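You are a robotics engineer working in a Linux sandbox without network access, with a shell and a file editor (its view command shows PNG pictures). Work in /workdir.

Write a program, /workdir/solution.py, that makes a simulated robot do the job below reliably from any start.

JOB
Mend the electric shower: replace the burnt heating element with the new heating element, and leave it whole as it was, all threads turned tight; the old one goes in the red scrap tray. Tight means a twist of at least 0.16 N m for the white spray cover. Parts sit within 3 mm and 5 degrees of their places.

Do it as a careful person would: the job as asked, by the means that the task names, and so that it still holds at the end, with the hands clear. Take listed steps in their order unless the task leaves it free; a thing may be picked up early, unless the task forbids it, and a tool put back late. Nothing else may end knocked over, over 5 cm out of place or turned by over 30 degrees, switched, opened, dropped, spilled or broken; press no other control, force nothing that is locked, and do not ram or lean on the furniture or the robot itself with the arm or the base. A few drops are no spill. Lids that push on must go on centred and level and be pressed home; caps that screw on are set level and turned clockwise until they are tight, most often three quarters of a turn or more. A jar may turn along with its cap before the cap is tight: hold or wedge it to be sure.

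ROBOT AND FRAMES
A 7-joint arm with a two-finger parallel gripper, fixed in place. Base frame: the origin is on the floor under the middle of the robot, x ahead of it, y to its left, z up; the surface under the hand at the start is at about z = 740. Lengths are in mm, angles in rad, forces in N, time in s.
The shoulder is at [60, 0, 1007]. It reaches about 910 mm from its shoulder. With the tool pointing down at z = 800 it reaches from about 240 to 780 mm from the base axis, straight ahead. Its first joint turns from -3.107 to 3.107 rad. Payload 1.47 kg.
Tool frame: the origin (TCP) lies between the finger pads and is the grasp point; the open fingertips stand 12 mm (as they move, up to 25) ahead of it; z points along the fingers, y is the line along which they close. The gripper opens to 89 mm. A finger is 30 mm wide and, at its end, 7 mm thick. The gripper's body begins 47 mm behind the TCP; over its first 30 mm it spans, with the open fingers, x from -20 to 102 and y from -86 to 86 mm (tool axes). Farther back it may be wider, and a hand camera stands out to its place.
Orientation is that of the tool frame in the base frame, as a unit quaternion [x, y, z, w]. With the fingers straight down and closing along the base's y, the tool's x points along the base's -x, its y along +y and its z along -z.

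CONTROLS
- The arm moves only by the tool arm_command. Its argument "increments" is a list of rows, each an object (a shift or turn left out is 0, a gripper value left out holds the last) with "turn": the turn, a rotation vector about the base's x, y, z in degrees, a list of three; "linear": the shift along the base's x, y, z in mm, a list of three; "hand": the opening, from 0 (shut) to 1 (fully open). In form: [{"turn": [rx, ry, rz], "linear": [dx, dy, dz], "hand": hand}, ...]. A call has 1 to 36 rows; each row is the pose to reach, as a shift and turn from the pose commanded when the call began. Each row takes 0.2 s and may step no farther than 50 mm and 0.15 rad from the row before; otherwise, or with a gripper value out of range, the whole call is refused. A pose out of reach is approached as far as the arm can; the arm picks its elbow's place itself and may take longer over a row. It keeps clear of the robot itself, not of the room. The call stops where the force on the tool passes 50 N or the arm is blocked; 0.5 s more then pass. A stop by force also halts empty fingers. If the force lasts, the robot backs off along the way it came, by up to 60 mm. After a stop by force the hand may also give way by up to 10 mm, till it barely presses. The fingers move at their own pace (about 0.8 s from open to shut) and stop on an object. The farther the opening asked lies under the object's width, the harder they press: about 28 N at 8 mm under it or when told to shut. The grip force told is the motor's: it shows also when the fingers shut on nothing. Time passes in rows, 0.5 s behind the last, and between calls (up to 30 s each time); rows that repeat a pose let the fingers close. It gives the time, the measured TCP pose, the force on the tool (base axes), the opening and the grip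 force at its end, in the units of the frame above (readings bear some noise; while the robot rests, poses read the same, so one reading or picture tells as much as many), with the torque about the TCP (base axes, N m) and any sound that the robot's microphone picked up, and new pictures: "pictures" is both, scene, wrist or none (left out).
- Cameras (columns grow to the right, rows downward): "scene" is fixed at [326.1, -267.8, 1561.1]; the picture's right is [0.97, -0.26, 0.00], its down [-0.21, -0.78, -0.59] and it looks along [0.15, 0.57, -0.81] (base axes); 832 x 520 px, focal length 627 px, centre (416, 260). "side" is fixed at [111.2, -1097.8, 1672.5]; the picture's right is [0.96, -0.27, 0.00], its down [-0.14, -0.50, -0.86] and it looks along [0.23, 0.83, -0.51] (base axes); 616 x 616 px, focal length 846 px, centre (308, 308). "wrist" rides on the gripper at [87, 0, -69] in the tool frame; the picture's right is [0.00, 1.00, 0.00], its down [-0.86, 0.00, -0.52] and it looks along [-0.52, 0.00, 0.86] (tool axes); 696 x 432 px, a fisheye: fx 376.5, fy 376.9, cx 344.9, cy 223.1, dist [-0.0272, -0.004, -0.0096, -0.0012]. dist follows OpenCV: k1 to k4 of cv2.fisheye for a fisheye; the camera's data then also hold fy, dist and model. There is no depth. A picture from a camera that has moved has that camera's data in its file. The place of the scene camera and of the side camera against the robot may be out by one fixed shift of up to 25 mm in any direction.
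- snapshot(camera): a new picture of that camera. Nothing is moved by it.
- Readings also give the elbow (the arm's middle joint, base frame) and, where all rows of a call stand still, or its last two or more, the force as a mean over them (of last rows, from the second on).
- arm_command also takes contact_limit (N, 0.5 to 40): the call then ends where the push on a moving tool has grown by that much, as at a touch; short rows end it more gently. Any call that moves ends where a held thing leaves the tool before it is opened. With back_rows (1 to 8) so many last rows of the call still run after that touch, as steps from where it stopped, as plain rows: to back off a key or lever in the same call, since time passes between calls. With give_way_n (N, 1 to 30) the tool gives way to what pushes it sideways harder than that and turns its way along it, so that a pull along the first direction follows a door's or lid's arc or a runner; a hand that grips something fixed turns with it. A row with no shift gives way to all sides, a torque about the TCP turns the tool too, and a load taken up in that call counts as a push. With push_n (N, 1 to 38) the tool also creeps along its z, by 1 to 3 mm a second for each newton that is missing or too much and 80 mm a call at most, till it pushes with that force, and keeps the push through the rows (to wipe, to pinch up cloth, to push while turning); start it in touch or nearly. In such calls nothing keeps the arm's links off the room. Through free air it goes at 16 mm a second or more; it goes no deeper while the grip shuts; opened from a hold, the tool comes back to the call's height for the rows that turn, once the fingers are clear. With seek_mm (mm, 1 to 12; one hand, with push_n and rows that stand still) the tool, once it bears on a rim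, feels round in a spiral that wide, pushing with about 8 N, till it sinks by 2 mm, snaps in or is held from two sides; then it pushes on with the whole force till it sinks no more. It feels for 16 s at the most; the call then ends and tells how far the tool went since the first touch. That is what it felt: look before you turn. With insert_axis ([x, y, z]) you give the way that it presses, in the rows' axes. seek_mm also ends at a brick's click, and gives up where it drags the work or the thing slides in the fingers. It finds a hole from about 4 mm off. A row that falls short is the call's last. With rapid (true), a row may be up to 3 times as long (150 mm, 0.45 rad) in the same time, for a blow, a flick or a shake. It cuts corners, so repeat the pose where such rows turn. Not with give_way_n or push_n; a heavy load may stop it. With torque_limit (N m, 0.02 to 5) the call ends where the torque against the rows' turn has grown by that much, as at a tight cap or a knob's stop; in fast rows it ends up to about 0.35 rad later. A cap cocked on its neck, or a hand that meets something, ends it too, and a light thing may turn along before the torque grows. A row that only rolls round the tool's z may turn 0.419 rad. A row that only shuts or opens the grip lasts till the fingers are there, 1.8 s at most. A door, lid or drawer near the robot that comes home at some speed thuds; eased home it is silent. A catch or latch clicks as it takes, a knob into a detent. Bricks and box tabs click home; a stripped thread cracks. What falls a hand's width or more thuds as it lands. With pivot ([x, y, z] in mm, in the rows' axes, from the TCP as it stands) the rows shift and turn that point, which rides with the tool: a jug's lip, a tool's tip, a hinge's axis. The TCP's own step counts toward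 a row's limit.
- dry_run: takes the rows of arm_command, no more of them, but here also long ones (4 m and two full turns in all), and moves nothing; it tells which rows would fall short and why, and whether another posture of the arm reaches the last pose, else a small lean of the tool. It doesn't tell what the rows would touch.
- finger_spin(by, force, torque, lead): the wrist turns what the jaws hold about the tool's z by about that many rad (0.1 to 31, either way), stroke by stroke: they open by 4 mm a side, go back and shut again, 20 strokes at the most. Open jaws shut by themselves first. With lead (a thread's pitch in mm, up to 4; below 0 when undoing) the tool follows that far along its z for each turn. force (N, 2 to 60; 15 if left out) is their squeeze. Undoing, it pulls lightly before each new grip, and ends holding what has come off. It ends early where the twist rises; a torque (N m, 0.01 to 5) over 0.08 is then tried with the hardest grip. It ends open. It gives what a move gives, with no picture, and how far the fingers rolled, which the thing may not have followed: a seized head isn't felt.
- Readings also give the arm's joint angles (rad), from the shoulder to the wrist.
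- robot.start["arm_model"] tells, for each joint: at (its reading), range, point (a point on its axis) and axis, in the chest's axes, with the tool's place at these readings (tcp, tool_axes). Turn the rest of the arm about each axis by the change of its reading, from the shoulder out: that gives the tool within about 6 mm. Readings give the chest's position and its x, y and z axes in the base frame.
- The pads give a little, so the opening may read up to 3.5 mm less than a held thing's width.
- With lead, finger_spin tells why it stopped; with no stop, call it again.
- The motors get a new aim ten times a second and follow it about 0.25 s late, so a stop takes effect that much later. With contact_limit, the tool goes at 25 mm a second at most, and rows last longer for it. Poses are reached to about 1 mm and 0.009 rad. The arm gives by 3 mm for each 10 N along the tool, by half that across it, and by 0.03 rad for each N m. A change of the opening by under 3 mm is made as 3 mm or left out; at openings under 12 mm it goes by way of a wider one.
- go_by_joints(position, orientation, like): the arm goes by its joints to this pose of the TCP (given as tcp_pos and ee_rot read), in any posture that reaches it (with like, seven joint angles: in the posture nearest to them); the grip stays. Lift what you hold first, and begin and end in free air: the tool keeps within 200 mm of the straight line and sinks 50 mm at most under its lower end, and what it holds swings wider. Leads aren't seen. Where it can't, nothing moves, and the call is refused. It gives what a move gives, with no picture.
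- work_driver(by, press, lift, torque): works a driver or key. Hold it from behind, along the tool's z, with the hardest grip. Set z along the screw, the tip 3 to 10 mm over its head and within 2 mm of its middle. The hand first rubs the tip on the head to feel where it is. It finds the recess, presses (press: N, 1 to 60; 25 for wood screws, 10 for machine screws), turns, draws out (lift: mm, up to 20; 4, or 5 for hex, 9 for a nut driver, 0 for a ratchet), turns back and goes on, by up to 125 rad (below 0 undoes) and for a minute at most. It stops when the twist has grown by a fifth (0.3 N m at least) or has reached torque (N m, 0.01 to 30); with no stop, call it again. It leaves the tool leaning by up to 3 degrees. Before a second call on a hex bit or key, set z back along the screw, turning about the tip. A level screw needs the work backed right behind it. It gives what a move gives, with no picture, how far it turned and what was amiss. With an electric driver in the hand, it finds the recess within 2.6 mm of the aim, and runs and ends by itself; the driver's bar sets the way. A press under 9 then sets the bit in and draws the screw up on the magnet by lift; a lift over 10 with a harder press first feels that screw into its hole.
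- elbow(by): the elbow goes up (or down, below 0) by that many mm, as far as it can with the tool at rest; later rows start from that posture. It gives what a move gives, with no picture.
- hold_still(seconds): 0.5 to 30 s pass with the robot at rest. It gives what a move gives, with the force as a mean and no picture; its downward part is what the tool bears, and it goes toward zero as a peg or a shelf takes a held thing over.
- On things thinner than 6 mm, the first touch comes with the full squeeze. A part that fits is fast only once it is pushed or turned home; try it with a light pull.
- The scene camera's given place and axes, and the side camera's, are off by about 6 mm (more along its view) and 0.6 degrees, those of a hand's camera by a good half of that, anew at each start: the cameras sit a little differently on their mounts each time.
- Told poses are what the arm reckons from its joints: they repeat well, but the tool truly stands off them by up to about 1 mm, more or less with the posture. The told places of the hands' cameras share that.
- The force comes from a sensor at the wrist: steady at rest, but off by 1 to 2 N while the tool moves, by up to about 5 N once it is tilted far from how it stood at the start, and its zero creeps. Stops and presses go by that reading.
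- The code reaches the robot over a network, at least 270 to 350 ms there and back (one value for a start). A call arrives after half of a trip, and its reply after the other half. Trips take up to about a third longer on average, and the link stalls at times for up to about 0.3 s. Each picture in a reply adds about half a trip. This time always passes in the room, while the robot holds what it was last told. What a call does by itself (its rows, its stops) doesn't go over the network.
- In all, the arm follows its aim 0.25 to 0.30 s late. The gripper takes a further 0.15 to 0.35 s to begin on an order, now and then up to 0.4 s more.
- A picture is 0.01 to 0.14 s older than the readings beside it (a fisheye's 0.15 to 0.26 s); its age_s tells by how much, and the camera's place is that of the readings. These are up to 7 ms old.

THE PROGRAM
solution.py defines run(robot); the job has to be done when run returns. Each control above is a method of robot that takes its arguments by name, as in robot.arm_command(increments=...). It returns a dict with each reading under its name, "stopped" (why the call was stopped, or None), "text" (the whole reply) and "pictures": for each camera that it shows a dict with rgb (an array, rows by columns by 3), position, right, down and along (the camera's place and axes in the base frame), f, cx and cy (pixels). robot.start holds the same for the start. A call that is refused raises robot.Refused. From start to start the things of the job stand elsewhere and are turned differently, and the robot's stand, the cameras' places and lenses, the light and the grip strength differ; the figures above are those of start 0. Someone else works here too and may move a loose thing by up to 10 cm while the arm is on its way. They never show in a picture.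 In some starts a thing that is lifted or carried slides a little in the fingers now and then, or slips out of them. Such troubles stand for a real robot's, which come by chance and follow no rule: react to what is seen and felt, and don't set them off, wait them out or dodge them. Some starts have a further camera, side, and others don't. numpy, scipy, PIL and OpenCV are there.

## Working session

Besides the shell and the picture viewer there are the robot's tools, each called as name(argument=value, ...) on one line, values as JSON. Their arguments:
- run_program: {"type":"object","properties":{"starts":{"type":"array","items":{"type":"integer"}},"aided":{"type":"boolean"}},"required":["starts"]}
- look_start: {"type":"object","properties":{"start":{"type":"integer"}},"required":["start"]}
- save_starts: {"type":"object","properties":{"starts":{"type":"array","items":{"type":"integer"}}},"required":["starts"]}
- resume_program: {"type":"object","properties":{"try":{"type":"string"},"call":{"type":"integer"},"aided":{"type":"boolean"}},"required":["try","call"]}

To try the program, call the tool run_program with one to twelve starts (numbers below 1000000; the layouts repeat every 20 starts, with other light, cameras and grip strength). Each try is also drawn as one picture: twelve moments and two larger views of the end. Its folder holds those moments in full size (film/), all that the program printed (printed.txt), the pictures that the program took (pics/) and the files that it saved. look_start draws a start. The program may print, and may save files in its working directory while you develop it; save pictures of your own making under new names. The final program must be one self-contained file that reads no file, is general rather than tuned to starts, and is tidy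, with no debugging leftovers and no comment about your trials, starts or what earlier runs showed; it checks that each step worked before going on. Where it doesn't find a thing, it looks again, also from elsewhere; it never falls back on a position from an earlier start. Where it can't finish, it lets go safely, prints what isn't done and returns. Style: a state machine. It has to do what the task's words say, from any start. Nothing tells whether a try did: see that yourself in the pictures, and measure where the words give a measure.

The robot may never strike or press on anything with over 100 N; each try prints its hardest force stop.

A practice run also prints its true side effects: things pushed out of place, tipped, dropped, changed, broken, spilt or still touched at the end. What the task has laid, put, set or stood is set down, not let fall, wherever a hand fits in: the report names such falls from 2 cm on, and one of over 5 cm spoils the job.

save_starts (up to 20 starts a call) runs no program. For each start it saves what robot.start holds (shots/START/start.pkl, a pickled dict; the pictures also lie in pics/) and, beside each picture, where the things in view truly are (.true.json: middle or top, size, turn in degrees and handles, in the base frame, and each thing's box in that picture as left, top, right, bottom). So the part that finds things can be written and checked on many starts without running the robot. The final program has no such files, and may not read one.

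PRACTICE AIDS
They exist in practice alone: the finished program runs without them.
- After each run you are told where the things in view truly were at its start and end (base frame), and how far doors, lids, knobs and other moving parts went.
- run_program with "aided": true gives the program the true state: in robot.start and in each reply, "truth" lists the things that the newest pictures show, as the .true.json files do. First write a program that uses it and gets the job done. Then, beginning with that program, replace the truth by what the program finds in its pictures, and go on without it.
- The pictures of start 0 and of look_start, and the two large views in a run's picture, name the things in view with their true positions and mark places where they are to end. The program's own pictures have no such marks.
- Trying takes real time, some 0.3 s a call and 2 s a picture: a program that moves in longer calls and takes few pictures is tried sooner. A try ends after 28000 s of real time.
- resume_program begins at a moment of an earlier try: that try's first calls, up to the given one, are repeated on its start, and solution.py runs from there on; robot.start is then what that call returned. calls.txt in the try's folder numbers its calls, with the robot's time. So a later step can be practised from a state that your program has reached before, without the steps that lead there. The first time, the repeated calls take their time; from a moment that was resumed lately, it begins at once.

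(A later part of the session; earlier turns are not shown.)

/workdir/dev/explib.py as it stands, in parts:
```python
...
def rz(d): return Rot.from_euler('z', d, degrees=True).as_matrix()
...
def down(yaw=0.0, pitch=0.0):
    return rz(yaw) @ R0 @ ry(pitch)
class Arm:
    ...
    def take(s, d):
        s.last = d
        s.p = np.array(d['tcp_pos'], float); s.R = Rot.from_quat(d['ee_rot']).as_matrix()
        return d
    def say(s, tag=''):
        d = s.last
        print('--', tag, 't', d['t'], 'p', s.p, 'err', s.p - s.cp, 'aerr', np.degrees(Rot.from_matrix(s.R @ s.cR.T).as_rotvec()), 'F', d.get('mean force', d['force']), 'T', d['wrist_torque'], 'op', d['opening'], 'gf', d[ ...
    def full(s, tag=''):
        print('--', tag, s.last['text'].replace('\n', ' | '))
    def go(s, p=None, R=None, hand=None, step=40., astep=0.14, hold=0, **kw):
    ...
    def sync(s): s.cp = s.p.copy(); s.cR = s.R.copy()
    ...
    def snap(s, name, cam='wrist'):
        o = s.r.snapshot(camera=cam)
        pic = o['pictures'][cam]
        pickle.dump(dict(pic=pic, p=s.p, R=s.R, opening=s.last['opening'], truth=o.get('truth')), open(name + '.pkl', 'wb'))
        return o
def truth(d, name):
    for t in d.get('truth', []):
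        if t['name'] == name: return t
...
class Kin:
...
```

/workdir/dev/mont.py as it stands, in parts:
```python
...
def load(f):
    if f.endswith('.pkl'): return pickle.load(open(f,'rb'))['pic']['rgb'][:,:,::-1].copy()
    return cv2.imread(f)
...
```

```bash
cd /workdir/dev; grep -n "" ../runs/015_start6/calls.txt | sed -n '186,200p' ; sed -n '1,8p' e3.py > e7.py; cat >> e7.py <<'E'
def run(robot):
    a = Arm(robot); k=Kin(robot.start)
    def T(n,cam='wrist',name='x'):
        o=a.snap(name,cam); t=truth(o,n); print('   ',t and (t['centre'],t['yaw'],t['tilt'],t['foot_top_z']))
    E='new heating element'
    a.say(); 
    for f in (3,10,15,20,25,30,35,38,3):
        a.go(hold=5,push_n=f); a.say(f'push {f}'); T(E)
    print(a.last['text'])
    a.go(a.cp+[0,0,60]); a.sync(); a.go([570,250,960],hand=89); T(E,name='seated')
    C='blue chamber cup'
    a.go([359,89,940]); T(C,name='cupabove')
    a.go([359,89,830],hand=75); a.go([359,89,795],contact_limit=8,hold=2); a.say('at cup'); T(C,name='cup0')
    a.go(hand=0,hold=2); a.say('grip'); T(C,name='cup1')
    a.go([359,89,945],hold=2); T(C,name='cup2'); a.go([572,252,945],hold=2); a.say(); T(C,name='cup3')
    a.go([572,252,885],hold=2,contact_limit=5); a.say(); T(C,name='cup4')
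    a.go([572,252,860],contact_limit=3); a.say('touch'); T(C,name='cup5')
    a.go(hold=5,push_n=10,seek_mm=5); a.full('seek'); T(C)
    for f in (15,20,25,30,35,38,3):
        a.go(hold=5,push_n=f); a.say(f'push {f}'); T(C)
E
cat explib.py e7.py > ../solution.py; python3 -m py_compile ../solution.py
```

```text
186:186 355.1 s snapshot
187:187 356.3 s arm_command
188:188 360.3 s go_by_joints
189:189 362.5 s arm_command
190:190 362.8 s snapshot
191:191 364.7 s arm_command
192:192 365.0 s snapshot
193:193 366.6 s arm_command
194:194 366.9 s snapshot
195:195 368.5 s arm_command
196:196 368.9 s snapshot
197:197 370.5 s arm_command
198:198 370.9 s snapshot
199:199 372.5 s arm_command
200:200 372.8 s snapshot
```

resume_program(try="015_start6", call=192, aided=true)

```text
start 6: the program ran to its end; ended at 437 s after 52 calls; force stops 0; side effects: shower cup is still touched; picture: runs/016_start6/film.png
truly, at the start (base frame, mm): new heating element middle [434.0, 400.0, 749.0], turned -102.0 degrees; white spray cover middle [570.0, 250.0, 850.0], turned -90.0 degrees; red scrap tray top [527.0, 59.0, 744.0], turned -125.0 degrees; red scrap tray middle [527.0, 59.0, 754.0], turned -125.0 degrees
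truly, at the end (base frame, mm): new heating element middle [570.0, 250.0, 838.0], turned 91.0 degrees; blue chamber cup middle [570.0, 250.0, 841.0], turned -89.0 degrees; white spray cover middle [401.0, 249.0, 787.0], turned 130.0 degrees; burnt heating element middle [512.0, 58.0, 753.0], turned -90.0 degrees; red scrap tray top [526.0, 60.0, 744.0], turned -125.0 degrees; red scrap tray middle [526.0, 60.0, 754.0], turned -125.0 degrees; element board middle [510.0, 440.0, 749.0], turned -90.0 degrees; leaflet middle [853.0, 424.0, 873.0], turned -91.0 degrees
3.0, 848.0], -90.0, 0, [817.0, 879.0])
-- seek t: 418.7 | tcp_pos: [571.0, 249.7, 866.0] | ee_rot: [1.0, 0.002, -0.001, -0.001] | force: [-0.3, 0.1, 0.5] | mean force: [-1.22, -0.38, 6.62] | wrist_torque: [0.03, -0.01, 0.01] | opening: 49.7 | grasp_force: 27.6 | joint angles: [0.414, 0.431, 0.047, 1.766, -0.021, 0.944, 0.464] | elbow: [214.8, 71.0, 1250.9] | joints allow a turn about the tool's z of: [2.793, -4.014] | the tool went since the first touch: [-2.4, -3.3, -5.7] | chest position: [0.1, -0.0, 1007.2] | chest axes: [[1.0, 0.0, 0.0], [0.0, 1.0, 0.0], [0.0, 0.0, 1.0]] | stopped in row 6: it sank and bears again, or is held from two sides; the commanded pose is now the measured one
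    ([570.0, 250.0, 842.0], -90.0, 0, [811.0, 873.0])
-- push 15 t 421.3 p [571.8 250.2 865.7] err [0. 0. 0.] aerr [0. 0. 0.] F [-6.2, -2.95, 13.11] T [-0.1, 0.2, 0.03] op 49.7 gf 27.8 q [0.414, 0.436, 0.047, 1.761, -0.023, 0.944, 0.464] STOP None 
    ([571.0, 250.0, 842.0], -90.0, 1, [811.0, 873.0])
-- push 20 t 423.8 p [573.1 250.2 865.2] err [0. 0. 0.] aerr [0. 0. 0.] F [-7.34, -3.63, 18.32] T [-0.13, 0.2, 0.01] op 49.7 gf 27.4 q [0.414, 0.438, 0.045, 1.763, -0.024, 0.937, 0.464] STOP None 
    ([572.0, 250.0, 842.0], -90.0, 2, [810.0, 874.0])
-- push 25 t 426.4 p [574.9 250.  859.7] err [0. 0. 0.] aerr [0. 0. 0.] F [-6.67, -3.78, 20.75] T [-0.15, 0.1, 0.02] op 49.7 gf 27.6 q [0.414, 0.445, 0.045, 1.77, -0.024, 0.916, 0.466] STOP None 
    ([572.0, 250.0, 842.0], -90.0, 2, [810.0, 874.0])
-- push 30 t 428.9 p [575.5 249.8 845.7] err [0. 0. 0.] aerr [0. 0. 0.] F [-4.07, -3.48, 20.72] T [-0.09, 0.15, 0.01] op 49.7 gf 27.6 q [0.414, 0.468, 0.044, 1.778, -0.028, 0.888, 0.468] STOP None 
    ([570.0, 250.0, 841.0], -89.0, 0, [810.0, 872.0])
-- push 35 t 431.5 p [577.1 249.7 830.6] err [0. 0. 0.] aerr [0. 0. 0.] F [-3.52, -4.05, 23.94] T [-0.43, 0.36, 0.0] op 49.7 gf 27.7 q [0.417, 0.497, 0.04, 1.78, -0.033, 0.857, 0.473] STOP None 
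    ([570.0, 250.0, 841.0], -89.0, 0, [810.0, 872.0])
-- push 38 t 434.1 p [577.1 249.8 830.5] err [0. 0. 0.] aerr [0. 0. 0.] F [-7.96, -5.86, 36.67] T [-0.48, 0.55, 0.0] op 49.7 gf 27.5 q [0.417, 0.499, 0.04, 1.777, -0.033, 0.859, 0.473] STOP None 
    ([570.0, 250.0, 841.0], -89.0, 0, [810.0, 872.0])
-- push 3 t 436.7 p [577.1 249.7 830.6] err [0. 0. 0.] aerr [0. 0. 0.] F [6.92, 1.32, 8.17] T [-0.27, -0.03, 0.01] op 49.7 gf 27.4 q [0.417, 0.494, 0.04, 1.784, -0.035, 0.855, 0.473] STOP None 
    ([570.0, 250.0, 841.0], -89.0, 0, [810.0, 872.0])
```

```bash
cd /workdir/dev; cat > show.sh <<'E'
#!/bin/bash
sed -e 's/aerr \[[^]]*\]//; s/ q \[[^]]*\]//; s/ | joint angles.*chest axes: [^|]*//' ../runs/$1_*/printed.txt | cut -c1-${2:-190} | paste -sd' ' | sed 's/ -- /\n/g'; tail -2 ../runs/$1_*/calls.txt
E
chmod +x show.sh; ./show.sh 016 500
```

```text
--  t 365.0 p [569.8 249.8 888. ] err [0. 0. 0.]  F [-0.3, 0.4, 1.2] T [-0.05, -0.05, 0.0] op 0.0 gf 22.1 STOP None 
push 3 t 367.2 p [570.3 250.1 888. ] err [0. 0. 0.]  F [-0.52, 0.17, 2.76] T [-0.03, 0.02, -0.01] op 0.0 gf 20.4 STOP None      ([570.0, 250.0, 839.0], 91.0, 0, [812.0, 866.0])
push 10 t 369.8 p [571.1 250.4 888.1] err [0. 0. 0.]  F [-1.76, -0.66, 8.69] T [-0.04, 0.16, -0.01] op 0.0 gf 20.0 STOP None      ([571.0, 250.0, 839.0], 91.0, 1, [812.0, 866.0])
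push 15 t 372.3 p [570.7 250.2 887.1] err [0. 0. 0.]  F [-3.49, -1.33, 14.12] T [-0.1, 0.22, 0.03] op 0.0 gf 22.3 STOP None      ([570.0, 250.0, 838.0], 91.0, 0, [811.0, 865.0])
push 20 t 374.8 p [570.8 250.1 887.1] err [0. 0. 0.]  F [-6.73, -2.89, 19.2] T [-0.09, 0.24, -0.01] op 0.0 gf 21.7 STOP None      ([570.0, 250.0, 838.0], 91.0, 0, [811.0, 865.0])
push 25 t 377.3 p [570.7 250.2 887.1] err [0. 0. 0.]  F [-9.18, -4.04, 24.32] T [-0.15, 0.39, -0.05] op 0.0 gf 21.8 STOP None      ([570.0, 250.0, 838.0], 91.0, 0, [811.0, 865.0])
push 30 t 379.9 p [570.5 250.3 887. ] err [0. 0. 0.]  F [-11.53, -5.23, 29.19] T [-0.2, 0.48, -0.05] op 0.0 gf 22.3 STOP None      ([570.0, 250.0, 838.0], 91.0, 0, [811.0, 865.0])
push 35 t 382.4 p [570.4 250.4 887. ] err [0. 0. 0.]  F [-14.38, -6.77, 34.18] T [-0.14, 0.53, -0.03] op 0.0 gf 22.1 STOP None      ([570.0, 250.0, 838.0], 91.0, 0, [811.0, 865.0])
push 38 t 384.9 p [570.4 250.5 887. ] err [0. 0. 0.]  F [-15.53, -7.35, 37.33] T [-0.2, 0.61, 0.02] op 0.0 gf 21.9 STOP None      ([570.0, 250.0, 838.0], 91.0, 0, [811.0, 865.0])
push 3 t 387.4 p [570.3 250.6 887.1] err [0. 0. 0.]  F [-3.02, -1.26, 10.0] T [-0.01, -0.03, 0.02] op 0.0 gf 20.1 STOP None      ([570.0, 250.0, 838.0], 91.0, 0, [811.0, 865.0]) t: 387.4 tcp_pos: [570.3, 250.6, 887.1] ee_rot: [1.0, 0.002, 0.001, -0.002] force: [-0.6, -0.2, 2.8] mean force: [-3.02, -1.26, 10.0] wrist_torque: [-0.01, -0.03, 0.02] opening: 0.0 grasp_force: 20.1 joint angles: [0.433, 0.401, 0.026, 1.749, -0.009, 0.988, 0.459] elbow: [207.0, 69.9, 1256.1] joints allow a turn about the tool's z of: [2.793, -4.014] chest position: [0.0, 0.0, 1007.0] chest axes: [[1.0, 0.0, 0.0001], [0.0, 1.0, 0.0], [-0.0001, 0.0, 1.0]]     ([570.0, 250.0, 838.0], 91.0, 0, [811.0, 865.0])     ([359.0, 89.0, 771.0], -90.0,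 0, [740.0, 802.0])
at cup t 398.3 p [359.3  88.7 795.6] err [ 0.3 -0.3  0.6]  F [-0.07, -0.04, 0.0] T [-0.01, -0.02, 0.01] op 74.8 gf 0.1 STOP None      ([359.0, 89.0, 771.0], -90.0, 0, [740.0, 802.0])
grip t 400.8 p [359.5  88.8 795.9] err [ 0.5 -0.2  0.9]  F [-0.17, 0.0, 0.16] T [0.01, -0.02, 0.01] op 49.7 gf 27.8 STOP None      ([359.0, 89.0, 771.0], -90.0, 0, [740.0, 802.0])     ([358.0, 90.0, 921.0], -90.0, 0, [890.0, 952.0])
 t 406.6 p [572.8 252.2 945.5] err [0.8 0.2 0.5]  F [0.17, 0.02, -0.53] T [0.07, -0.05, 0.0] op 49.7 gf 27.3 STOP None      ([571.0, 252.0, 922.0], -90.0, 0, [891.0, 953.0])
 t 410.7 p [572.6 252.2 885.1] err [0.6 0.2 0.1]  F [-0.14, -0.37, 0.01] T [0.09, -0.05, 0.01] op 49.7 gf 27.7 STOP None      ([571.0, 252.0, 862.0], -90.0, 0, [831.0, 893.0])
touch t 412.9 p [572.8 252.6 871.8] err [0. 0. 0.]  F [-0.2, -0.5, 0.7] T [0.04, -0.01, 0.0] op 49.7 gf 27.6 STOP stopped in row 1: the force on the tool changed by as much as was asked; the commanded pose now lies on the row's line, as far along as the tool got      ([572.0, 253.0, 848.0], -90.0, 0, [817.0, 879.0])
seek t: 418.7 | tcp_pos: [571.0, 249.7, 866.0] | ee_rot: [1.0, 0.002, -0.001, -0.001] | force: [-0.3, 0.1, 0.5] | mean force: [-1.22, -0.38, 6.62] | wrist_torque: [0.03, -0.01, 0.01] | opening: 49.7 | grasp_force: 27.6| stopped in row 6: it sank and bears again, or is held from two sides; the commanded pose is now the measured one     ([570.0, 250.0, 842.0], -90.0, 0, [811.0, 873.0])
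push 15 t 421.3 p [571.8 250.2 865.7] err [0. 0. 0.]  F [-6.2, -2.95, 13.11] T [-0.1, 0.2, 0.03] op 49.7 gf 27.8 STOP None      ([571.0, 250.0, 842.0], -90.0, 1, [811.0, 873.0])
push 20 t 423.8 p [573.1 250.2 865.2] err [0. 0. 0.]  F [-7.34, -3.63, 18.32] T [-0.13, 0.2, 0.01] op 49.7 gf 27.4 STOP None      ([572.0, 250.0, 842.0], -90.0, 2, [810.0, 874.0])
push 25 t 426.4 p [574.9 250.  859.7] err [0. 0. 0.]  F [-6.67, -3.78, 20.75] T [-0.15, 0.1, 0.02] op 49.7 gf 27.6 STOP None      ([572.0, 250.0, 842.0], -90.0, 2, [810.0, 874.0])
push 30 t 428.9 p [575.5 249.8 845.7] err [0. 0. 0.]  F [-4.07, -3.48, 20.72] T [-0.09, 0.15, 0.01] op 49.7 gf 27.6 STOP None      ([570.0, 250.0, 841.0], -89.0, 0, [810.0, 872.0])
push 35 t 431.5 p [577.1 249.7 830.6] err [0. 0. 0.]  F [-3.52, -4.05, 23.94] T [-0.43, 0.36, 0.0] op 49.7 gf 27.7 STOP None      ([570.0, 250.0, 841.0], -89.0, 0, [810.0, 872.0])
push 38 t 434.1 p [577.1 249.8 830.5] err [0. 0. 0.]  F [-7.96, -5.86, 36.67] T [-0.48, 0.55, 0.0] op 49.7 gf 27.5 STOP None      ([570.0, 250.0, 841.0], -89.0, 0, [810.0, 872.0])
push 3 t 436.7 p [577.1 249.7 830.6] err [0. 0. 0.]  F [6.92, 1.32, 8.17] T [-0.27, -0.03, 0.01] op 49.7 gf 27.4 STOP None      ([570.0, 250.0, 841.0], -89.0, 0, [810.0, 872.0])
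243 436.7 s arm_command
244 437.0 s snapshot
```

```bash
cd /workdir/dev; sed -n '1,8p' e3.py > e8.py; cat >> e8.py <<'E'
def run(robot):
    a = Arm(robot); k=Kin(robot.start)
    def T(n,cam='wrist',name='x'):
        o=a.snap(name,cam); t=truth(o,n); print('   ',t and (t['centre'],t['yaw'],t['tilt'],t['foot_top_z']))
    C='blue chamber cup'; W='white spray cover'
    a.go(hand=75,hold=2); a.sync(); a.go([572,250,930]); a.go([570,250,910],hand=0,hold=2)
    a.go([570,250,880],contact_limit=2); a.say('touch'); T(C)
    for f in (10,20,30,3):
        a.go(hold=5,push_n=f,give_way_n=1.5); a.say(f'push {f}'); print(np.degrees(Rot.from_matrix(a.R@down(180).T).as_rotvec()))
    a.go(a.cp+[0,0,15]); a.sync(); a.go([570,250,910],down(180))
    a.go([570,250,880],contact_limit=2); a.say('touch')
    rad=np.array([510,250,0.]); rad/=np.linalg.norm(rad)
    for i in range(6):
        a.go(a.cp+[0,0,-4]-rad*1.5,hold=2) if i<2 else a.take(robot.arm_command(increments=[dict(linear=(np.array([0,0,-4])-rad*1.5).tolist())]*3)); a.say('own')
    a.take(robot.arm_command(increments=[dict(linear=(np.array([0,0,24])+rad*9).tolist())]*3)); a.sync(); a.say('back')
    a.go([570,250,960],hand=70); a.sync()
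    a.go([401,249,930],hold=2); T(W,name='w0')
    a.go([401,249,860]); a.go([401,249,835],contact_limit=3); a.say('touch'); a.go(a.cp+[0,0,4],hold=2)
    a.go(hand=0,hold=2); a.say('grip'); T(W,name='w1')
    z=a.cp[2]
    a.go([401,249,z+145],hold=2); T(W,name='w2'); a.go([572,252,z+145],hold=2); a.say(); T(W,name='w3')
    a.go([572,252,z+85],contact_limit=5,hold=2); a.say(); T(W,name='w4')
    a.go([572,252,z+55],contact_limit=3); a.say('touch'); T(W,name='w5')
    a.go(hold=5,push_n=8,seek_mm=5); a.full('seek'); T(W,name='w6')
E
cat explib.py e8.py > ../solution.py; python3 -m py_compile ../solution.py
```

```text
(no output)
```

resume_program(try="016_start6", call=244, aided=true)

```text
start 6: the program ran to its end; ended at 509 s after 37 calls; force stops 0; side effects: shower cover is still touched; picture: runs/017_start6/film.png
truly, at the start (base frame, mm): new heating element middle [434.0, 400.0, 749.0], turned -102.0 degrees; white spray cover middle [570.0, 250.0, 850.0], turned -90.0 degrees; red scrap tray top [527.0, 59.0, 744.0], turned -125.0 degrees; red scrap tray middle [527.0, 59.0, 754.0], turned -125.0 degrees
truly, at the end (base frame, mm): new heating element middle [570.0, 250.0, 838.0], turned 91.0 degrees; blue chamber cup middle [570.0, 250.0, 841.0], turned -89.0 degrees; white spray cover middle [570.0, 250.0, 856.0], turned 125.0 degrees; burnt heating element middle [512.0, 58.0, 753.0], turned -90.0 degrees; red scrap tray top [526.0, 60.0, 744.0], turned -125.0 degrees; red scrap tray middle [526.0, 60.0, 754.0], turned -125.0 degrees; element board middle [510.0, 440.0, 749.0], turned -90.0 degrees; leaflet middle [853.0, 424.0, 873.0], turned -91.0 degrees
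026, 0.972, 0.471] STOP None 
-- own t 466.6 p [570.1 250.7 894. ] err [-0.2 -0.3 -0.1] aerr [ 0.57 -0.92  0.  ] F [2.49, 1.1, 29.09] T [0.04, 0.27, 0.03] op 0.0 gf 22.1 q [0.408, 0.375, 0.056, 1.773, -0.024, 0.963, 0.469] STOP None 
-- back t 468.1 p [570.5 250.9 893.9] err [0. 0. 0.] aerr [0. 0. 0.] F [0.28, -0.01, 1.04] T [0.05, 0.0, 0.01] op 0.0 gf 20.7 q [0.412, 0.394, 0.054, 1.74, -0.03, 1.005, 0.475] STOP None 
    ([401.0, 249.0, 787.0], 130.0, 0, [740.0, 835.0])
-- touch t 475.3 p [400.7 248.9 835.6] err [-0.3 -0.1  0.6] aerr [0. 0. 0.] F [-0.4, -0.4, 0.0] T [0.07, -0.08, 0.01] op 69.9 gf 0.0 q [0.483, 0.052, 0.15, 2.396, -0.023, 0.691, 0.646] STOP None 
-- grip t 478.8 p [401.5 249.2 841.3] err [0.5 0.2 2.3] aerr [ 0.23 -0.11  0.  ] F [-0.37, -0.49, 2.22] T [0.3, 0.07, 0.08] op 39.7 gf 27.6 q [0.482, 0.04, 0.15, 2.393, -0.017, 0.705, 0.642] STOP None 
    ([401.0, 249.0, 787.0], 129.0, 0, [740.0, 835.0])
    ([400.0, 249.0, 931.0], 129.0, 0, [883.0, 978.0])
--  t 484.3 p [572.3 252.1 984.1] err [0.3 0.1 0.1] aerr [ 0.11  0.11 -0.23] F [-0.3, -0.14, -0.99] T [0.04, -0.11, 0.01] op 39.2 gf 26.8 q [0.389, 0.333, 0.084, 1.562, -0.033, 1.246, 0.478] STOP None 
    ([571.0, 252.0, 930.0], 126.0, 0, [882.0, 978.0])
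--  t 488.5 p [571.9 252.5 924.5] err [-0.1  0.5  0.5] aerr [ 0.11  0.11 -0.11] F [-0.66, -0.33, -1.47] T [0.07, -0.08, 0.02] op 39.2 gf 26.9 q [0.387, 0.372, 0.084, 1.681, -0.038, 1.091, 0.482] STOP None 
    ([572.0, 252.0, 870.0], 126.0, 0, [823.0, 918.0])
-- touch t 490.8 p [570.6 249.9 909.4] err [0. 0. 0.] aerr [0. 0. 0.] F [-3.8, -3.6, 0.6] T [-0.06, 0.05, 0.0] op 39.7 gf 27.1 q [0.387, 0.386, 0.082, 1.703, -0.04, 1.061, 0.483] STOP stopped in row 1: the force on the tool changed by as much as was asked; the commanded pose now lies on the row's line, as far along as the tool got 
    ([570.0, 250.0, 856.0], 126.0, 0, [808.0, 903.0])
-- seek t: 508.7 | tcp_pos: [570.1, 249.9, 909.3] | ee_rot: [1.0, -0.002, 0.012, 0.001] | force: [-5.9, -2.2, 10.3] | mean force: [-0.06, -1.06, 6.22] | wrist_torque: [-0.22, -0.02, 0.04] | opening: 39.2 | grasp_force: 27.0 | joint angles: [0.387, 0.365, 0.084, 1.742, -0.049, 1.018, 0.494] | elbow: [200.0, 62.1, 1261.9] | joints allow a turn about the tool's z of: [2.793, -4.014] | the tool went since the first touch: [-0.6, -0.1, -0.3] | chest position: [-0.4, -0.0, 1007.0] | chest axes: [[1.0, 0.0, 0.0003], [0.0, 1.0, 0.0001], [-0.0003, -0.0001, 1.0]]
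    ([570.0, 250.0, 856.0], 125.0, 0, [808.0, 903.0])
```

```bash
cd /workdir/dev; ./show.sh 017 420; python3 mont.py ../runs/017_start6/w[0-6].pkl ../runs/016_start6/{seated,cupabove,cup0,cup1,cup2,cup3,cup4,cup5}.pkl -c 4 -s 0.68
```

```text
-- SHORT t: 440.9 | tcp_pos: [565.7, 249.8, 924.8] | ee_rot: [1.0, 0.001, -0.001, 0.001] | force: [-0.1, 0.1, 0.1] | wrist_torque: [-0.01, -0.02, 0.02] | opening: 74.8 | grasp_force: 0.1
touch t 444.8 p [570.4 249.9 894.1] err [0. 0. 0.]  F [-1.0, -0.2, 1.0] T [-0.01, -0.05, 0.01] op 0.0 gf 21.0 STOP stopped in row 1: the force on the tool changed by as much as was asked; the commanded pose now lies on the row's line, as far along as the tool got      ([570.0, 250.0, 841.0], -89.0, 0, [810.0, 872.0])
push 10 t 447.4 p [570.6 250.  894. ] err [0. 0. 0.]  F [-2.43, -0.84, 8.41] T [-0.02, 0.05, -0.01] op 0.0 gf 21.9 STOP None  [0.   0.23 0.11]
push 20 t 449.4 p [570.6 249.8 894. ] err [0. 0. 0.]  F [-2.68, -1.41, 17.71] T [-0.04, -0.04, 0.01] op 0.0 gf 21.7 STOP None  [0.34 0.23 0.11]
push 30 t 451.5 p [570.7 249.8 894. ] err [0. 0. 0.]  F [-2.39, -1.32, 27.46] T [0.02, -0.12, -0.01] op 0.0 gf 22.1 STOP None  [0.34 0.34 0.11]
push 3 t 453.6 p [569.1 248.8 894.1] err [0. 0. 0.]  F [2.76, 1.03, 8.96] T [0.11, -0.06, 0.0] op 0.0 gf 22.2 STOP None  [0.11 1.03 0.23]
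touch t 457.8 p [570.5 251.1 894.1] err [0. 0. 0.]  F [-0.9, -0.3, 0.6] T [0.0, -0.07, 0.01] op 0.0 gf 20.9 STOP stopped in row 1: the force on the tool changed by as much as was asked; the commanded pose now lies on the row's line, as far along as the tool got 
own t 459.3 p [570.4 251.  894.2] err [1.25 0.56 4.1 ]  F [1.21, 0.78, 4.71] T [0.04, -0.07, 0.01] op 0.0 gf 22.2 STOP None 
SHORT t: 460.8 | tcp_pos: [570.3, 251.0, 894.1] | ee_rot: [1.0, 0.002, 0.006, -0.002] | force: [1.2, 0.7, 9.8] | mean force: [1.04, 0.76, 9.87] | wrist_torque: [0.05, 0.08, 0.02] | opening: 0.0 | grasp_force: 21.7
own t 460.8 p [570.3 251.  894.1] err [0. 0. 0.]  F [1.04, 0.76, 9.87] T [0.05, 0.08, 0.02] op 0.0 gf 21.7 STOP None 
own t 462.3 p [570.2 250.9 894.2] err [-0.1 -0.1  0.1]  F [2.06, 1.56, 14.46] T [0.05, 0.06, 0.01] op 0.0 gf 22.2 STOP None 
own t 463.7 p [570.1 250.8 894.2] err [-0.2 -0.2  0.1]  F [1.25, 1.24, 19.64] T [0.04, 0.17, 0.0] op 0.0 gf 21.9 STOP None 
own t 465.2 p [570.  250.8 894.2] err [-0.3 -0.2  0.1]  F [0.98, 0.06, 24.75] T [0.01, 0.24, 0.03] op 0.0 gf 22.1 STOP None 
own t 466.6 p [570.1 250.7 894. ] err [-0.2 -0.3 -0.1]  F [2.49, 1.1, 29.09] T [0.04, 0.27, 0.03] op 0.0 gf 22.1 STOP None 
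back t 468.1 p [570.5 250.9 893.9] err [0. 0. 0.]  F [0.28, -0.01, 1.04] T [0.05, 0.0, 0.01] op 0.0 gf 20.7 STOP None      ([401.0, 249.0, 787.0], 130.0, 0, [740.0, 835.0])
touch t 475.3 p [400.7 248.9 835.6] err [-0.3 -0.1  0.6]  F [-0.4, -0.4, 0.0] T [0.07, -0.08, 0.01] op 69.9 gf 0.0 STOP None 
grip t 478.8 p [401.5 249.2 841.3] err [0.5 0.2 2.3]  F [-0.37, -0.49, 2.22] T [0.3, 0.07, 0.08] op 39.7 gf 27.6 STOP None      ([401.0, 249.0, 787.0], 129.0, 0, [740.0, 835.0])     ([400.0, 249.0, 931.0], 129.0, 0, [883.0, 978.0])
 t 484.3 p [572.3 252.1 984.1] err [0.3 0.1 0.1]  F [-0.3, -0.14, -0.99] T [0.04, -0.11, 0.01] op 39.2 gf 26.8 STOP None      ([571.0, 252.0, 930.0], 126.0, 0, [882.0, 978.0])
 t 488.5 p [571.9 252.5 924.5] err [-0.1  0.5  0.5]  F [-0.66, -0.33, -1.47] T [0.07, -0.08, 0.02] op 39.2 gf 26.9 STOP None      ([572.0, 252.0, 870.0], 126.0, 0, [823.0, 918.0])
touch t 490.8 p [570.6 249.9 909.4] err [0. 0. 0.]  F [-3.8, -3.6, 0.6] T [-0.06, 0.05, 0.0] op 39.7 gf 27.1 STOP stopped in row 1: the force on the tool changed by as much as was asked; the commanded pose now lies on the row's line, as far along as the tool got      ([570.0, 250.0, 856.0], 126.0, 0, [808.0, 903.0])
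seek t: 508.7 | tcp_pos: [570.1, 249.9, 909.3] | ee_rot: [1.0, -0.002, 0.012, 0.001] | force: [-5.9, -2.2, 10.3] | mean force: [-0.06, -1.06, 6.22] | wrist_torque: [-0.22, -0.02, 0.04] | opening: 39.2 | grasp_force: 27.0     ([570.0, 250.0, 856.0], 125.0, 0, [808.0, 903.0])
280 508.7 s arm_command
281 509.0 s snapshot
```

View /workdir/tmp/a.png

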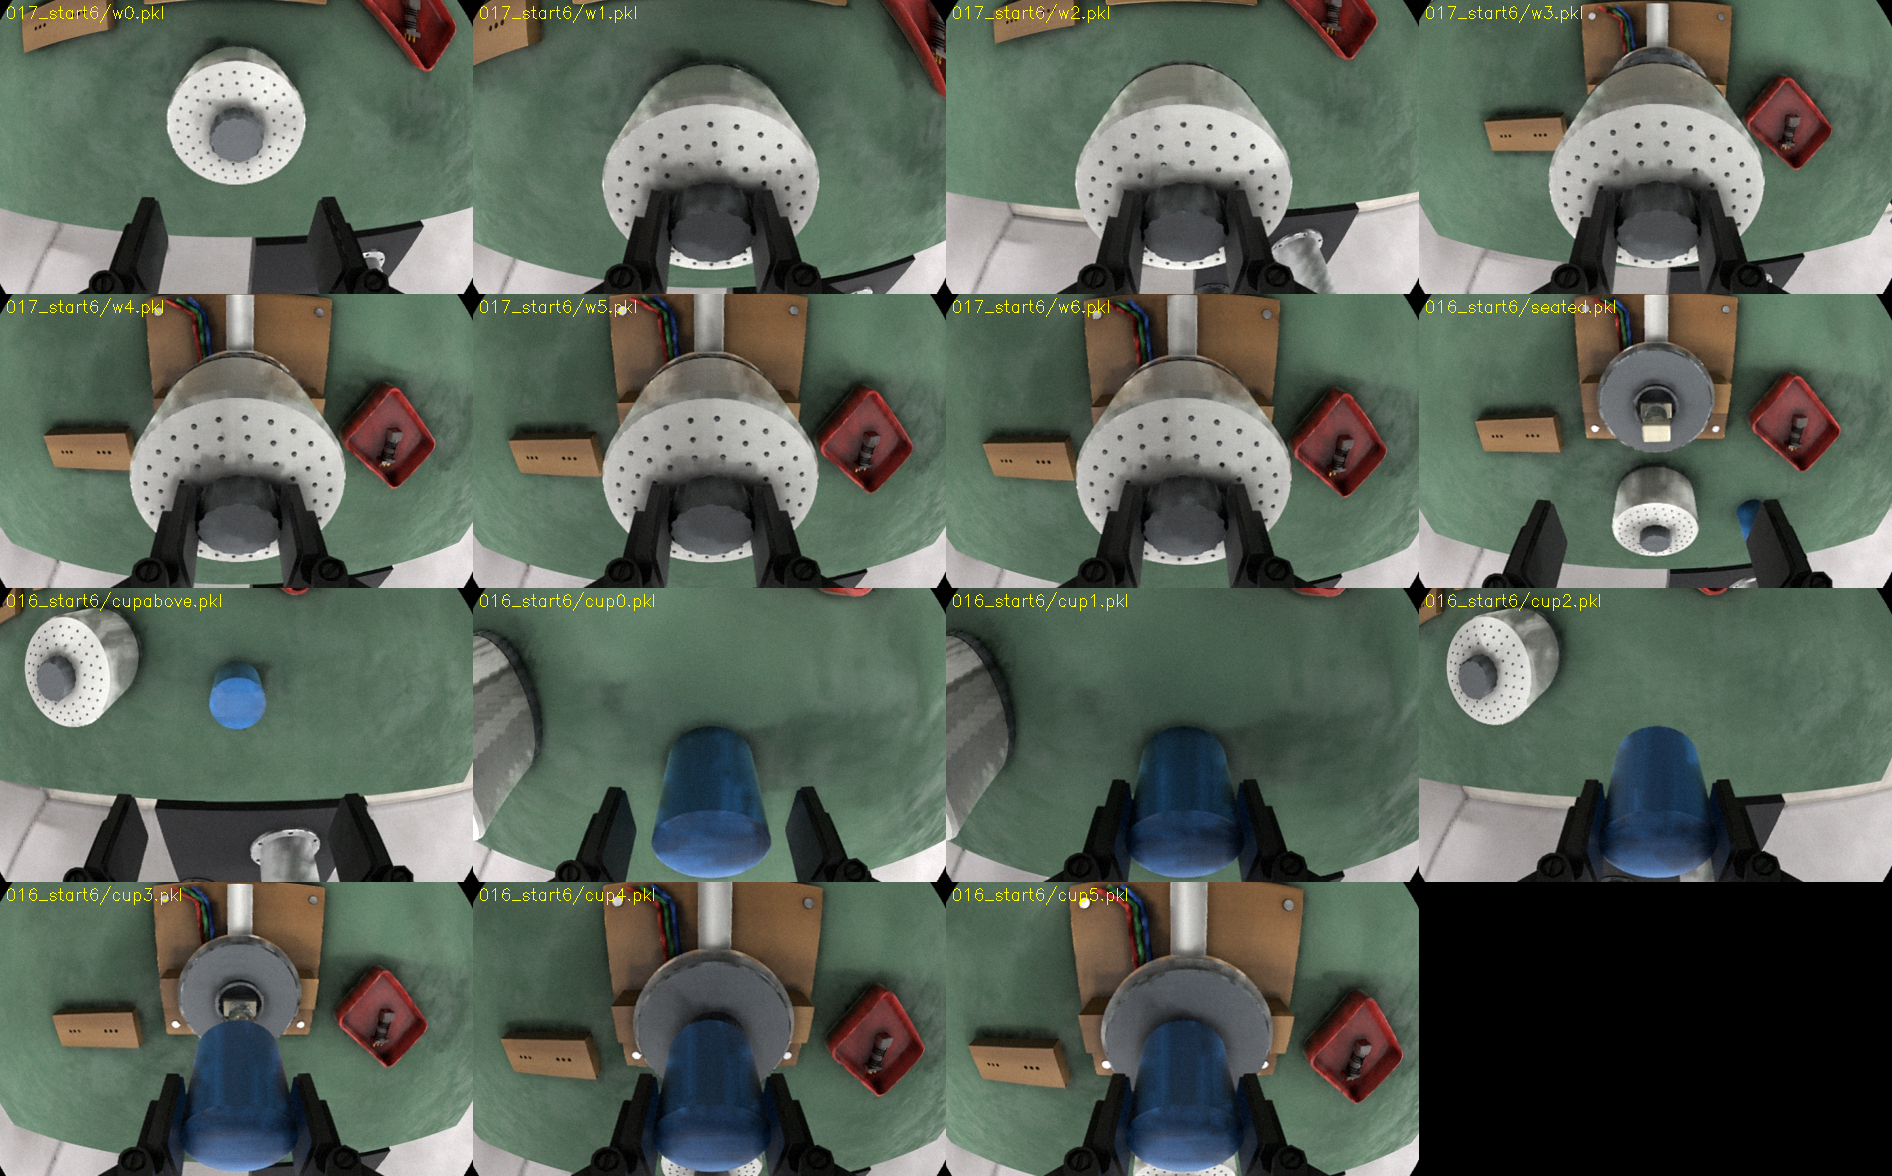

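```bash
cd /workdir/dev; sed -n '1,8p' e3.py > e9.py; cat >> e9.py <<'E'
def run(robot):
    a = Arm(robot); k=Kin(robot.start)
    def T(n,cam='wrist',name='x'):
        o=a.snap(name,cam); t=truth(o,n); print('   ',t and (t['centre'],t['yaw'],t['tilt'],t['foot_top_z']))
    W='white spray cover'
    a.go(hold=2); a.say()
    a.go(hold=5,push_n=2,give_way_n=1.5); a.say()
    for i in range(3):
        a.take(robot.finger_spin(by=10,force=40,torque=0.2,lead=2.5)); a.sync(); a.full('spin'); T(W,name=f's{i}')
        if a.last['stopped']: break
    a.go(hand=0,hold=2); a.say('grip')
    for i in range(12):
        a.go(R=a.cR@rz(2),hold=2); a.say('turn'); T(W)
        if abs(a.last['wrist_torque'][2])>0.33: break
E
cat explib.py e9.py > ../solution.py; python3 -m py_compile ../solution.py
```

```text
(no output)
```

resume_program(try="017_start6", call=279, aided=true)

```text
start 6: the program ran to its end; ended at 581 s after 19 calls; force stops 0; side effects: shower cover is still touched; picture: runs/018_start6/film.png
truly, at the start (base frame, mm): new heating element middle [434.0, 400.0, 749.0], turned -102.0 degrees; white spray cover middle [570.0, 250.0, 850.0], turned -90.0 degrees; red scrap tray top [527.0, 59.0, 744.0], turned -125.0 degrees; red scrap tray middle [527.0, 59.0, 754.0], turned -125.0 degrees
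truly, at the end (base frame, mm): blue chamber cup middle [570.0, 250.0, 841.0], turned -89.0 degrees; white spray cover middle [570.0, 250.0, 850.0], turned 128.0 degrees; burnt heating element middle [512.0, 58.0, 753.0], turned -90.0 degrees; red scrap tray top [526.0, 60.0, 744.0], turned -125.0 degrees; red scrap tray middle [526.0, 60.0, 754.0], turned -125.0 degrees; element board middle [510.0, 440.0, 749.0], turned -90.0 degrees; leaflet middle [853.0, 424.0, 873.0], turned -91.0 degrees
| chest axes: [[1.0, 0.0, 0.0], [0.0, 1.0, 0.0], [0.0, 0.0, 1.0]] | fingers rolled: 10.001 | strokes: 5
    ([570.0, 250.0, 851.0], -84.0, 0, [803.0, 898.0])
-- spin t: 566.1 | tcp_pos: [569.0, 250.7, 904.1] | ee_rot: [0.854, 0.52, -0.003, 0.017] | force: [-0.4, -0.3, -0.1] | mean force: [-0.39, -0.35, 0.0] | wrist_torque: [0.06, -0.08, 0.01] | opening: 58.9 | grasp_force: 0.1 | joint angles: [0.239, 0.394, 0.269, 1.721, -0.157, 1.047, -0.525] | elbow: [212.1, 51.0, 1257.9] | chest position: [-0.1, 0.1, 1007.0] | chest axes: [[1.0, 0.0, 0.0], [0.0, 1.0, 0.0], [0.0, 0.0, 1.0]] | fingers rolled: 2.199 | strokes: 4 | stopped: the twist at the wrist rose to the torque asked for
    ([570.0, 250.0, 850.0], 137.0, 0, [802.0, 897.0])
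-- grip t 568.7 p [569.  250.7 904.2] err [0.  0.  0.1] aerr [0. 0. 0.] F [-0.6, -0.37, -0.01] T [0.08, -0.11, 0.01] op 39.7 gf 27.4 q [0.239, 0.394, 0.269, 1.723, -0.157, 1.047, -0.525] STOP None 
-- turn t 570.2 p [569.  250.7 904.2] err [0.  0.  0.1] aerr [-0.02  0.04  0.41] F [-0.19, -0.14, 0.05] T [0.02, -0.06, 0.27] op 39.7 gf 27.5 q [0.243, 0.396, 0.265, 1.721, -0.155, 1.049, -0.501] STOP None 
    ([570.0, 250.0, 850.0], 136.0, 0, [802.0, 897.0])
-- turn t 572.1 p [569.  250.7 904.2] err [0.  0.  0.1] aerr [-0.03  0.08  0.81] F [-0.57, -0.1, -0.45] T [0.02, -0.08, 0.29] op 39.7 gf 27.3 q [0.246, 0.396, 0.26, 1.719, -0.154, 1.051, -0.471] STOP None 
    ([570.0, 250.0, 850.0], 134.0, 0, [802.0, 897.0])
-- turn t 574.0 p [569.1 250.7 904.2] err [0.1 0.  0.1] aerr [-0.09  0.21  0.71] F [-0.43, -0.73, -0.32] T [0.05, -0.11, 0.28] op 39.7 gf 27.2 q [0.251, 0.396, 0.255, 1.716, -0.152, 1.052, -0.438] STOP None 
    ([570.0, 250.0, 850.0], 132.0, 0, [802.0, 897.0])
-- turn t 576.0 p [569.  250.6 904.1] err [ 0.  -0.1  0. ] aerr [0.11 0.09 0.61] F [0.53, -0.63, -0.48] T [0.04, 0.13, 0.28] op 39.7 gf 27.6 q [0.253, 0.394, 0.251, 1.721, -0.147, 1.047, -0.405] STOP None 
    ([570.0, 250.0, 850.0], 130.0, 0, [802.0, 897.0])
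-- turn t 578.0 p [569.1 250.6 904.1] err [ 0.1 -0.1  0. ] aerr [0.04 0.23 0.71] F [-0.09, -0.66, -0.28] T [0.02, -0.1, 0.3] op 39.7 gf 27.4 q [0.257, 0.394, 0.246, 1.719, -0.145, 1.049, -0.374] STOP None 
    ([570.0, 250.0, 850.0], 128.0, 0, [802.0, 897.0])
-- turn t 579.9 p [569.  250.4 904.1] err [ 0.  -0.3  0. ] aerr [-0.02  0.37  1.17] F [-0.35, -1.45, 0.24] T [0.04, 0.02, 0.54] op 39.7 gf 27.3 q [0.26, 0.396, 0.243, 1.714, -0.141, 1.054, -0.347] STOP None 
    ([570.0, 250.0, 850.0], 128.0, 0, [802.0, 897.0])
```

```bash
cd /workdir/dev; ./show.sh 018 700
```

```text
--  t 492.8 p [570.7 249.9 908.7] err [0. 0. 0.]  F [-4.36, -3.07, 1.92] T [-0.01, 0.0, 0.03] op 39.7 gf 27.6 STOP None 
 t 494.8 p [570.6 249.9 908.7] err [0. 0. 0.]  F [-0.42, -1.38, 1.0] T [-0.05, 0.05, -0.02] op 39.7 gf 27.7 STOP None 
spin t: 537.9 | tcp_pos: [569.4, 250.0, 904.6] | ee_rot: [0.958, -0.287, 0.003, 0.01] | force: [-0.3, -0.2, -0.4] | mean force: [-0.38, -0.24, -0.51] | wrist_torque: [0.04, -0.06, 0.0] | opening: 58.9 | grasp_force: 0.0| fingers rolled: 10.001 | strokes: 5     ([570.0, 250.0, 851.0], -84.0, 0, [803.0, 898.0])
spin t: 566.1 | tcp_pos: [569.0, 250.7, 904.1] | ee_rot: [0.854, 0.52, -0.003, 0.017] | force: [-0.4, -0.3, -0.1] | mean force: [-0.39, -0.35, 0.0] | wrist_torque: [0.06, -0.08, 0.01] | opening: 58.9 | grasp_force: 0.1| fingers rolled: 2.199 | strokes: 4 | stopped: the twist at the wrist rose to the torque asked for     ([570.0, 250.0, 850.0], 137.0, 0, [802.0, 897.0])
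grip t 568.7 p [569.  250.7 904.2] err [0.  0.  0.1]  F [-0.6, -0.37, -0.01] T [0.08, -0.11, 0.01] op 39.7 gf 27.4 STOP None 
turn t 570.2 p [569.  250.7 904.2] err [0.  0.  0.1]  F [-0.19, -0.14, 0.05] T [0.02, -0.06, 0.27] op 39.7 gf 27.5 STOP None      ([570.0, 250.0, 850.0], 136.0, 0, [802.0, 897.0])
turn t 572.1 p [569.  250.7 904.2] err [0.  0.  0.1]  F [-0.57, -0.1, -0.45] T [0.02, -0.08, 0.29] op 39.7 gf 27.3 STOP None      ([570.0, 250.0, 850.0], 134.0, 0, [802.0, 897.0])
turn t 574.0 p [569.1 250.7 904.2] err [0.1 0.  0.1]  F [-0.43, -0.73, -0.32] T [0.05, -0.11, 0.28] op 39.7 gf 27.2 STOP None      ([570.0, 250.0, 850.0], 132.0, 0, [802.0, 897.0])
turn t 576.0 p [569.  250.6 904.1] err [ 0.  -0.1  0. ]  F [0.53, -0.63, -0.48] T [0.04, 0.13, 0.28] op 39.7 gf 27.6 STOP None      ([570.0, 250.0, 850.0], 130.0, 0, [802.0, 897.0])
turn t 578.0 p [569.1 250.6 904.1] err [ 0.1 -0.1  0. ]  F [-0.09, -0.66, -0.28] T [0.02, -0.1, 0.3] op 39.7 gf 27.4 STOP None      ([570.0, 250.0, 850.0], 128.0, 0, [802.0, 897.0])
turn t 579.9 p [569.  250.4 904.1] err [ 0.  -0.3  0. ]  F [-0.35, -1.45, 0.24] T [0.04, 0.02, 0.54] op 39.7 gf 27.3 STOP None      ([570.0, 250.0, 850.0], 128.0, 0, [802.0, 897.0])
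297 579.9 s arm_command
298 580.2 s snapshot
```

```bash
cd /workdir/dev; cat t3.py; python3 - <<'E'
import pickle
d=pickle.load(open('/workdir/shots/6/start.pkl','rb'))
print({k:v for k,v in d['pictures']['wrist'].items() if k!='rgb'}); print([k for k in d])
E
python3 mont.py $(for i in $(seq 0 19); do ls ../shots/$i/pics/*wrist.png; done) -c 4 -s 0.68 -g 1.0
```

```text
from geo import *
import t2
RI=np.repeat([0,1,2],[16,22,28])
def run(mode):
    cs=[load(f) for f in sorted(glob.glob('../runs/009_start6/k*.pkl'))]
    x=t2.calib(cs,mode,np.array([570,250,881.]),False)
    obs=[]
    for c in cs:
        c.setfix(x[4:]); D=dots(c); dd=np.linalg.norm(D[:,None]-c.proj(t2.model(x))[None],axis=2); m=dd.min(1)<5
        obs.append((D[m],dd.argmin(1)[m]))
    def model(y,s):
        P=t2.PAT*s[:3][RI,None]; P[:,2]=np.r_[s[3:5],0][RI]
        return P@Rot.from_euler('z',y[3]).as_matrix().T+y[:3]
    def res(x):
        M=model(x[:4],x[10:]); out=[]
        for c,(D,i) in zip(cs,obs):
            c.setfix(x[4:10]); out.append((c.proj(M[i])-D).ravel())
        return np.concatenate(out)
    r=least_squares(res,np.r_[x,1,1,1,0,0],loss='soft_l1',f_scale=.5); x=r.x
    print(mode,x[:3],np.degrees(x[3]),x[4:7],np.degrees(x[7:10]),x[10:13]*[31,39,47],x[13:],'rms',r.fun.std())
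    for c,(D,i) in zip(cs,obs):
        c.setfix(x[4:10]); q=least_squares(lambda y:(c.proj(model(y,x[10:])[i])-D).ravel(),x[:4],loss='soft_l1',f_scale=.5)
        print('  ',len(i),q.x[:3]-x[:3],round(np.degrees(q.x[3]-x[3]),2),round(q.fun.std(),2))
    if mode=='pic': np.save('fix6.npy',x[4:10])
run('pic'); run('tcp')
{'position': array([ 303.1,   47.2, 1235. ]), 'right': array([-0.0019,  1.    , -0.0067]), 'down': array([0.8566, 0.0051, 0.5161]), 'along': array([ 0.5161, -0.0048, -0.8565]), 'f': 376.5, 'cx': 344.9, 'cy': 223.1, 'fy': 376.9, 'dist': array([-0.0272, -0.004 , -0.0096, -0.0012]), 'model': 'fisheye', 'age_s': 0.228}
['stopped', 'text', 't', 'tcp_pos', 'ee_rot', 'force', 'wrist_torque', 'opening', 'grasp_force', 'joint angles', 'elbow', 'chest position', 'chest axes', 'pictures', 'arm_model']
```

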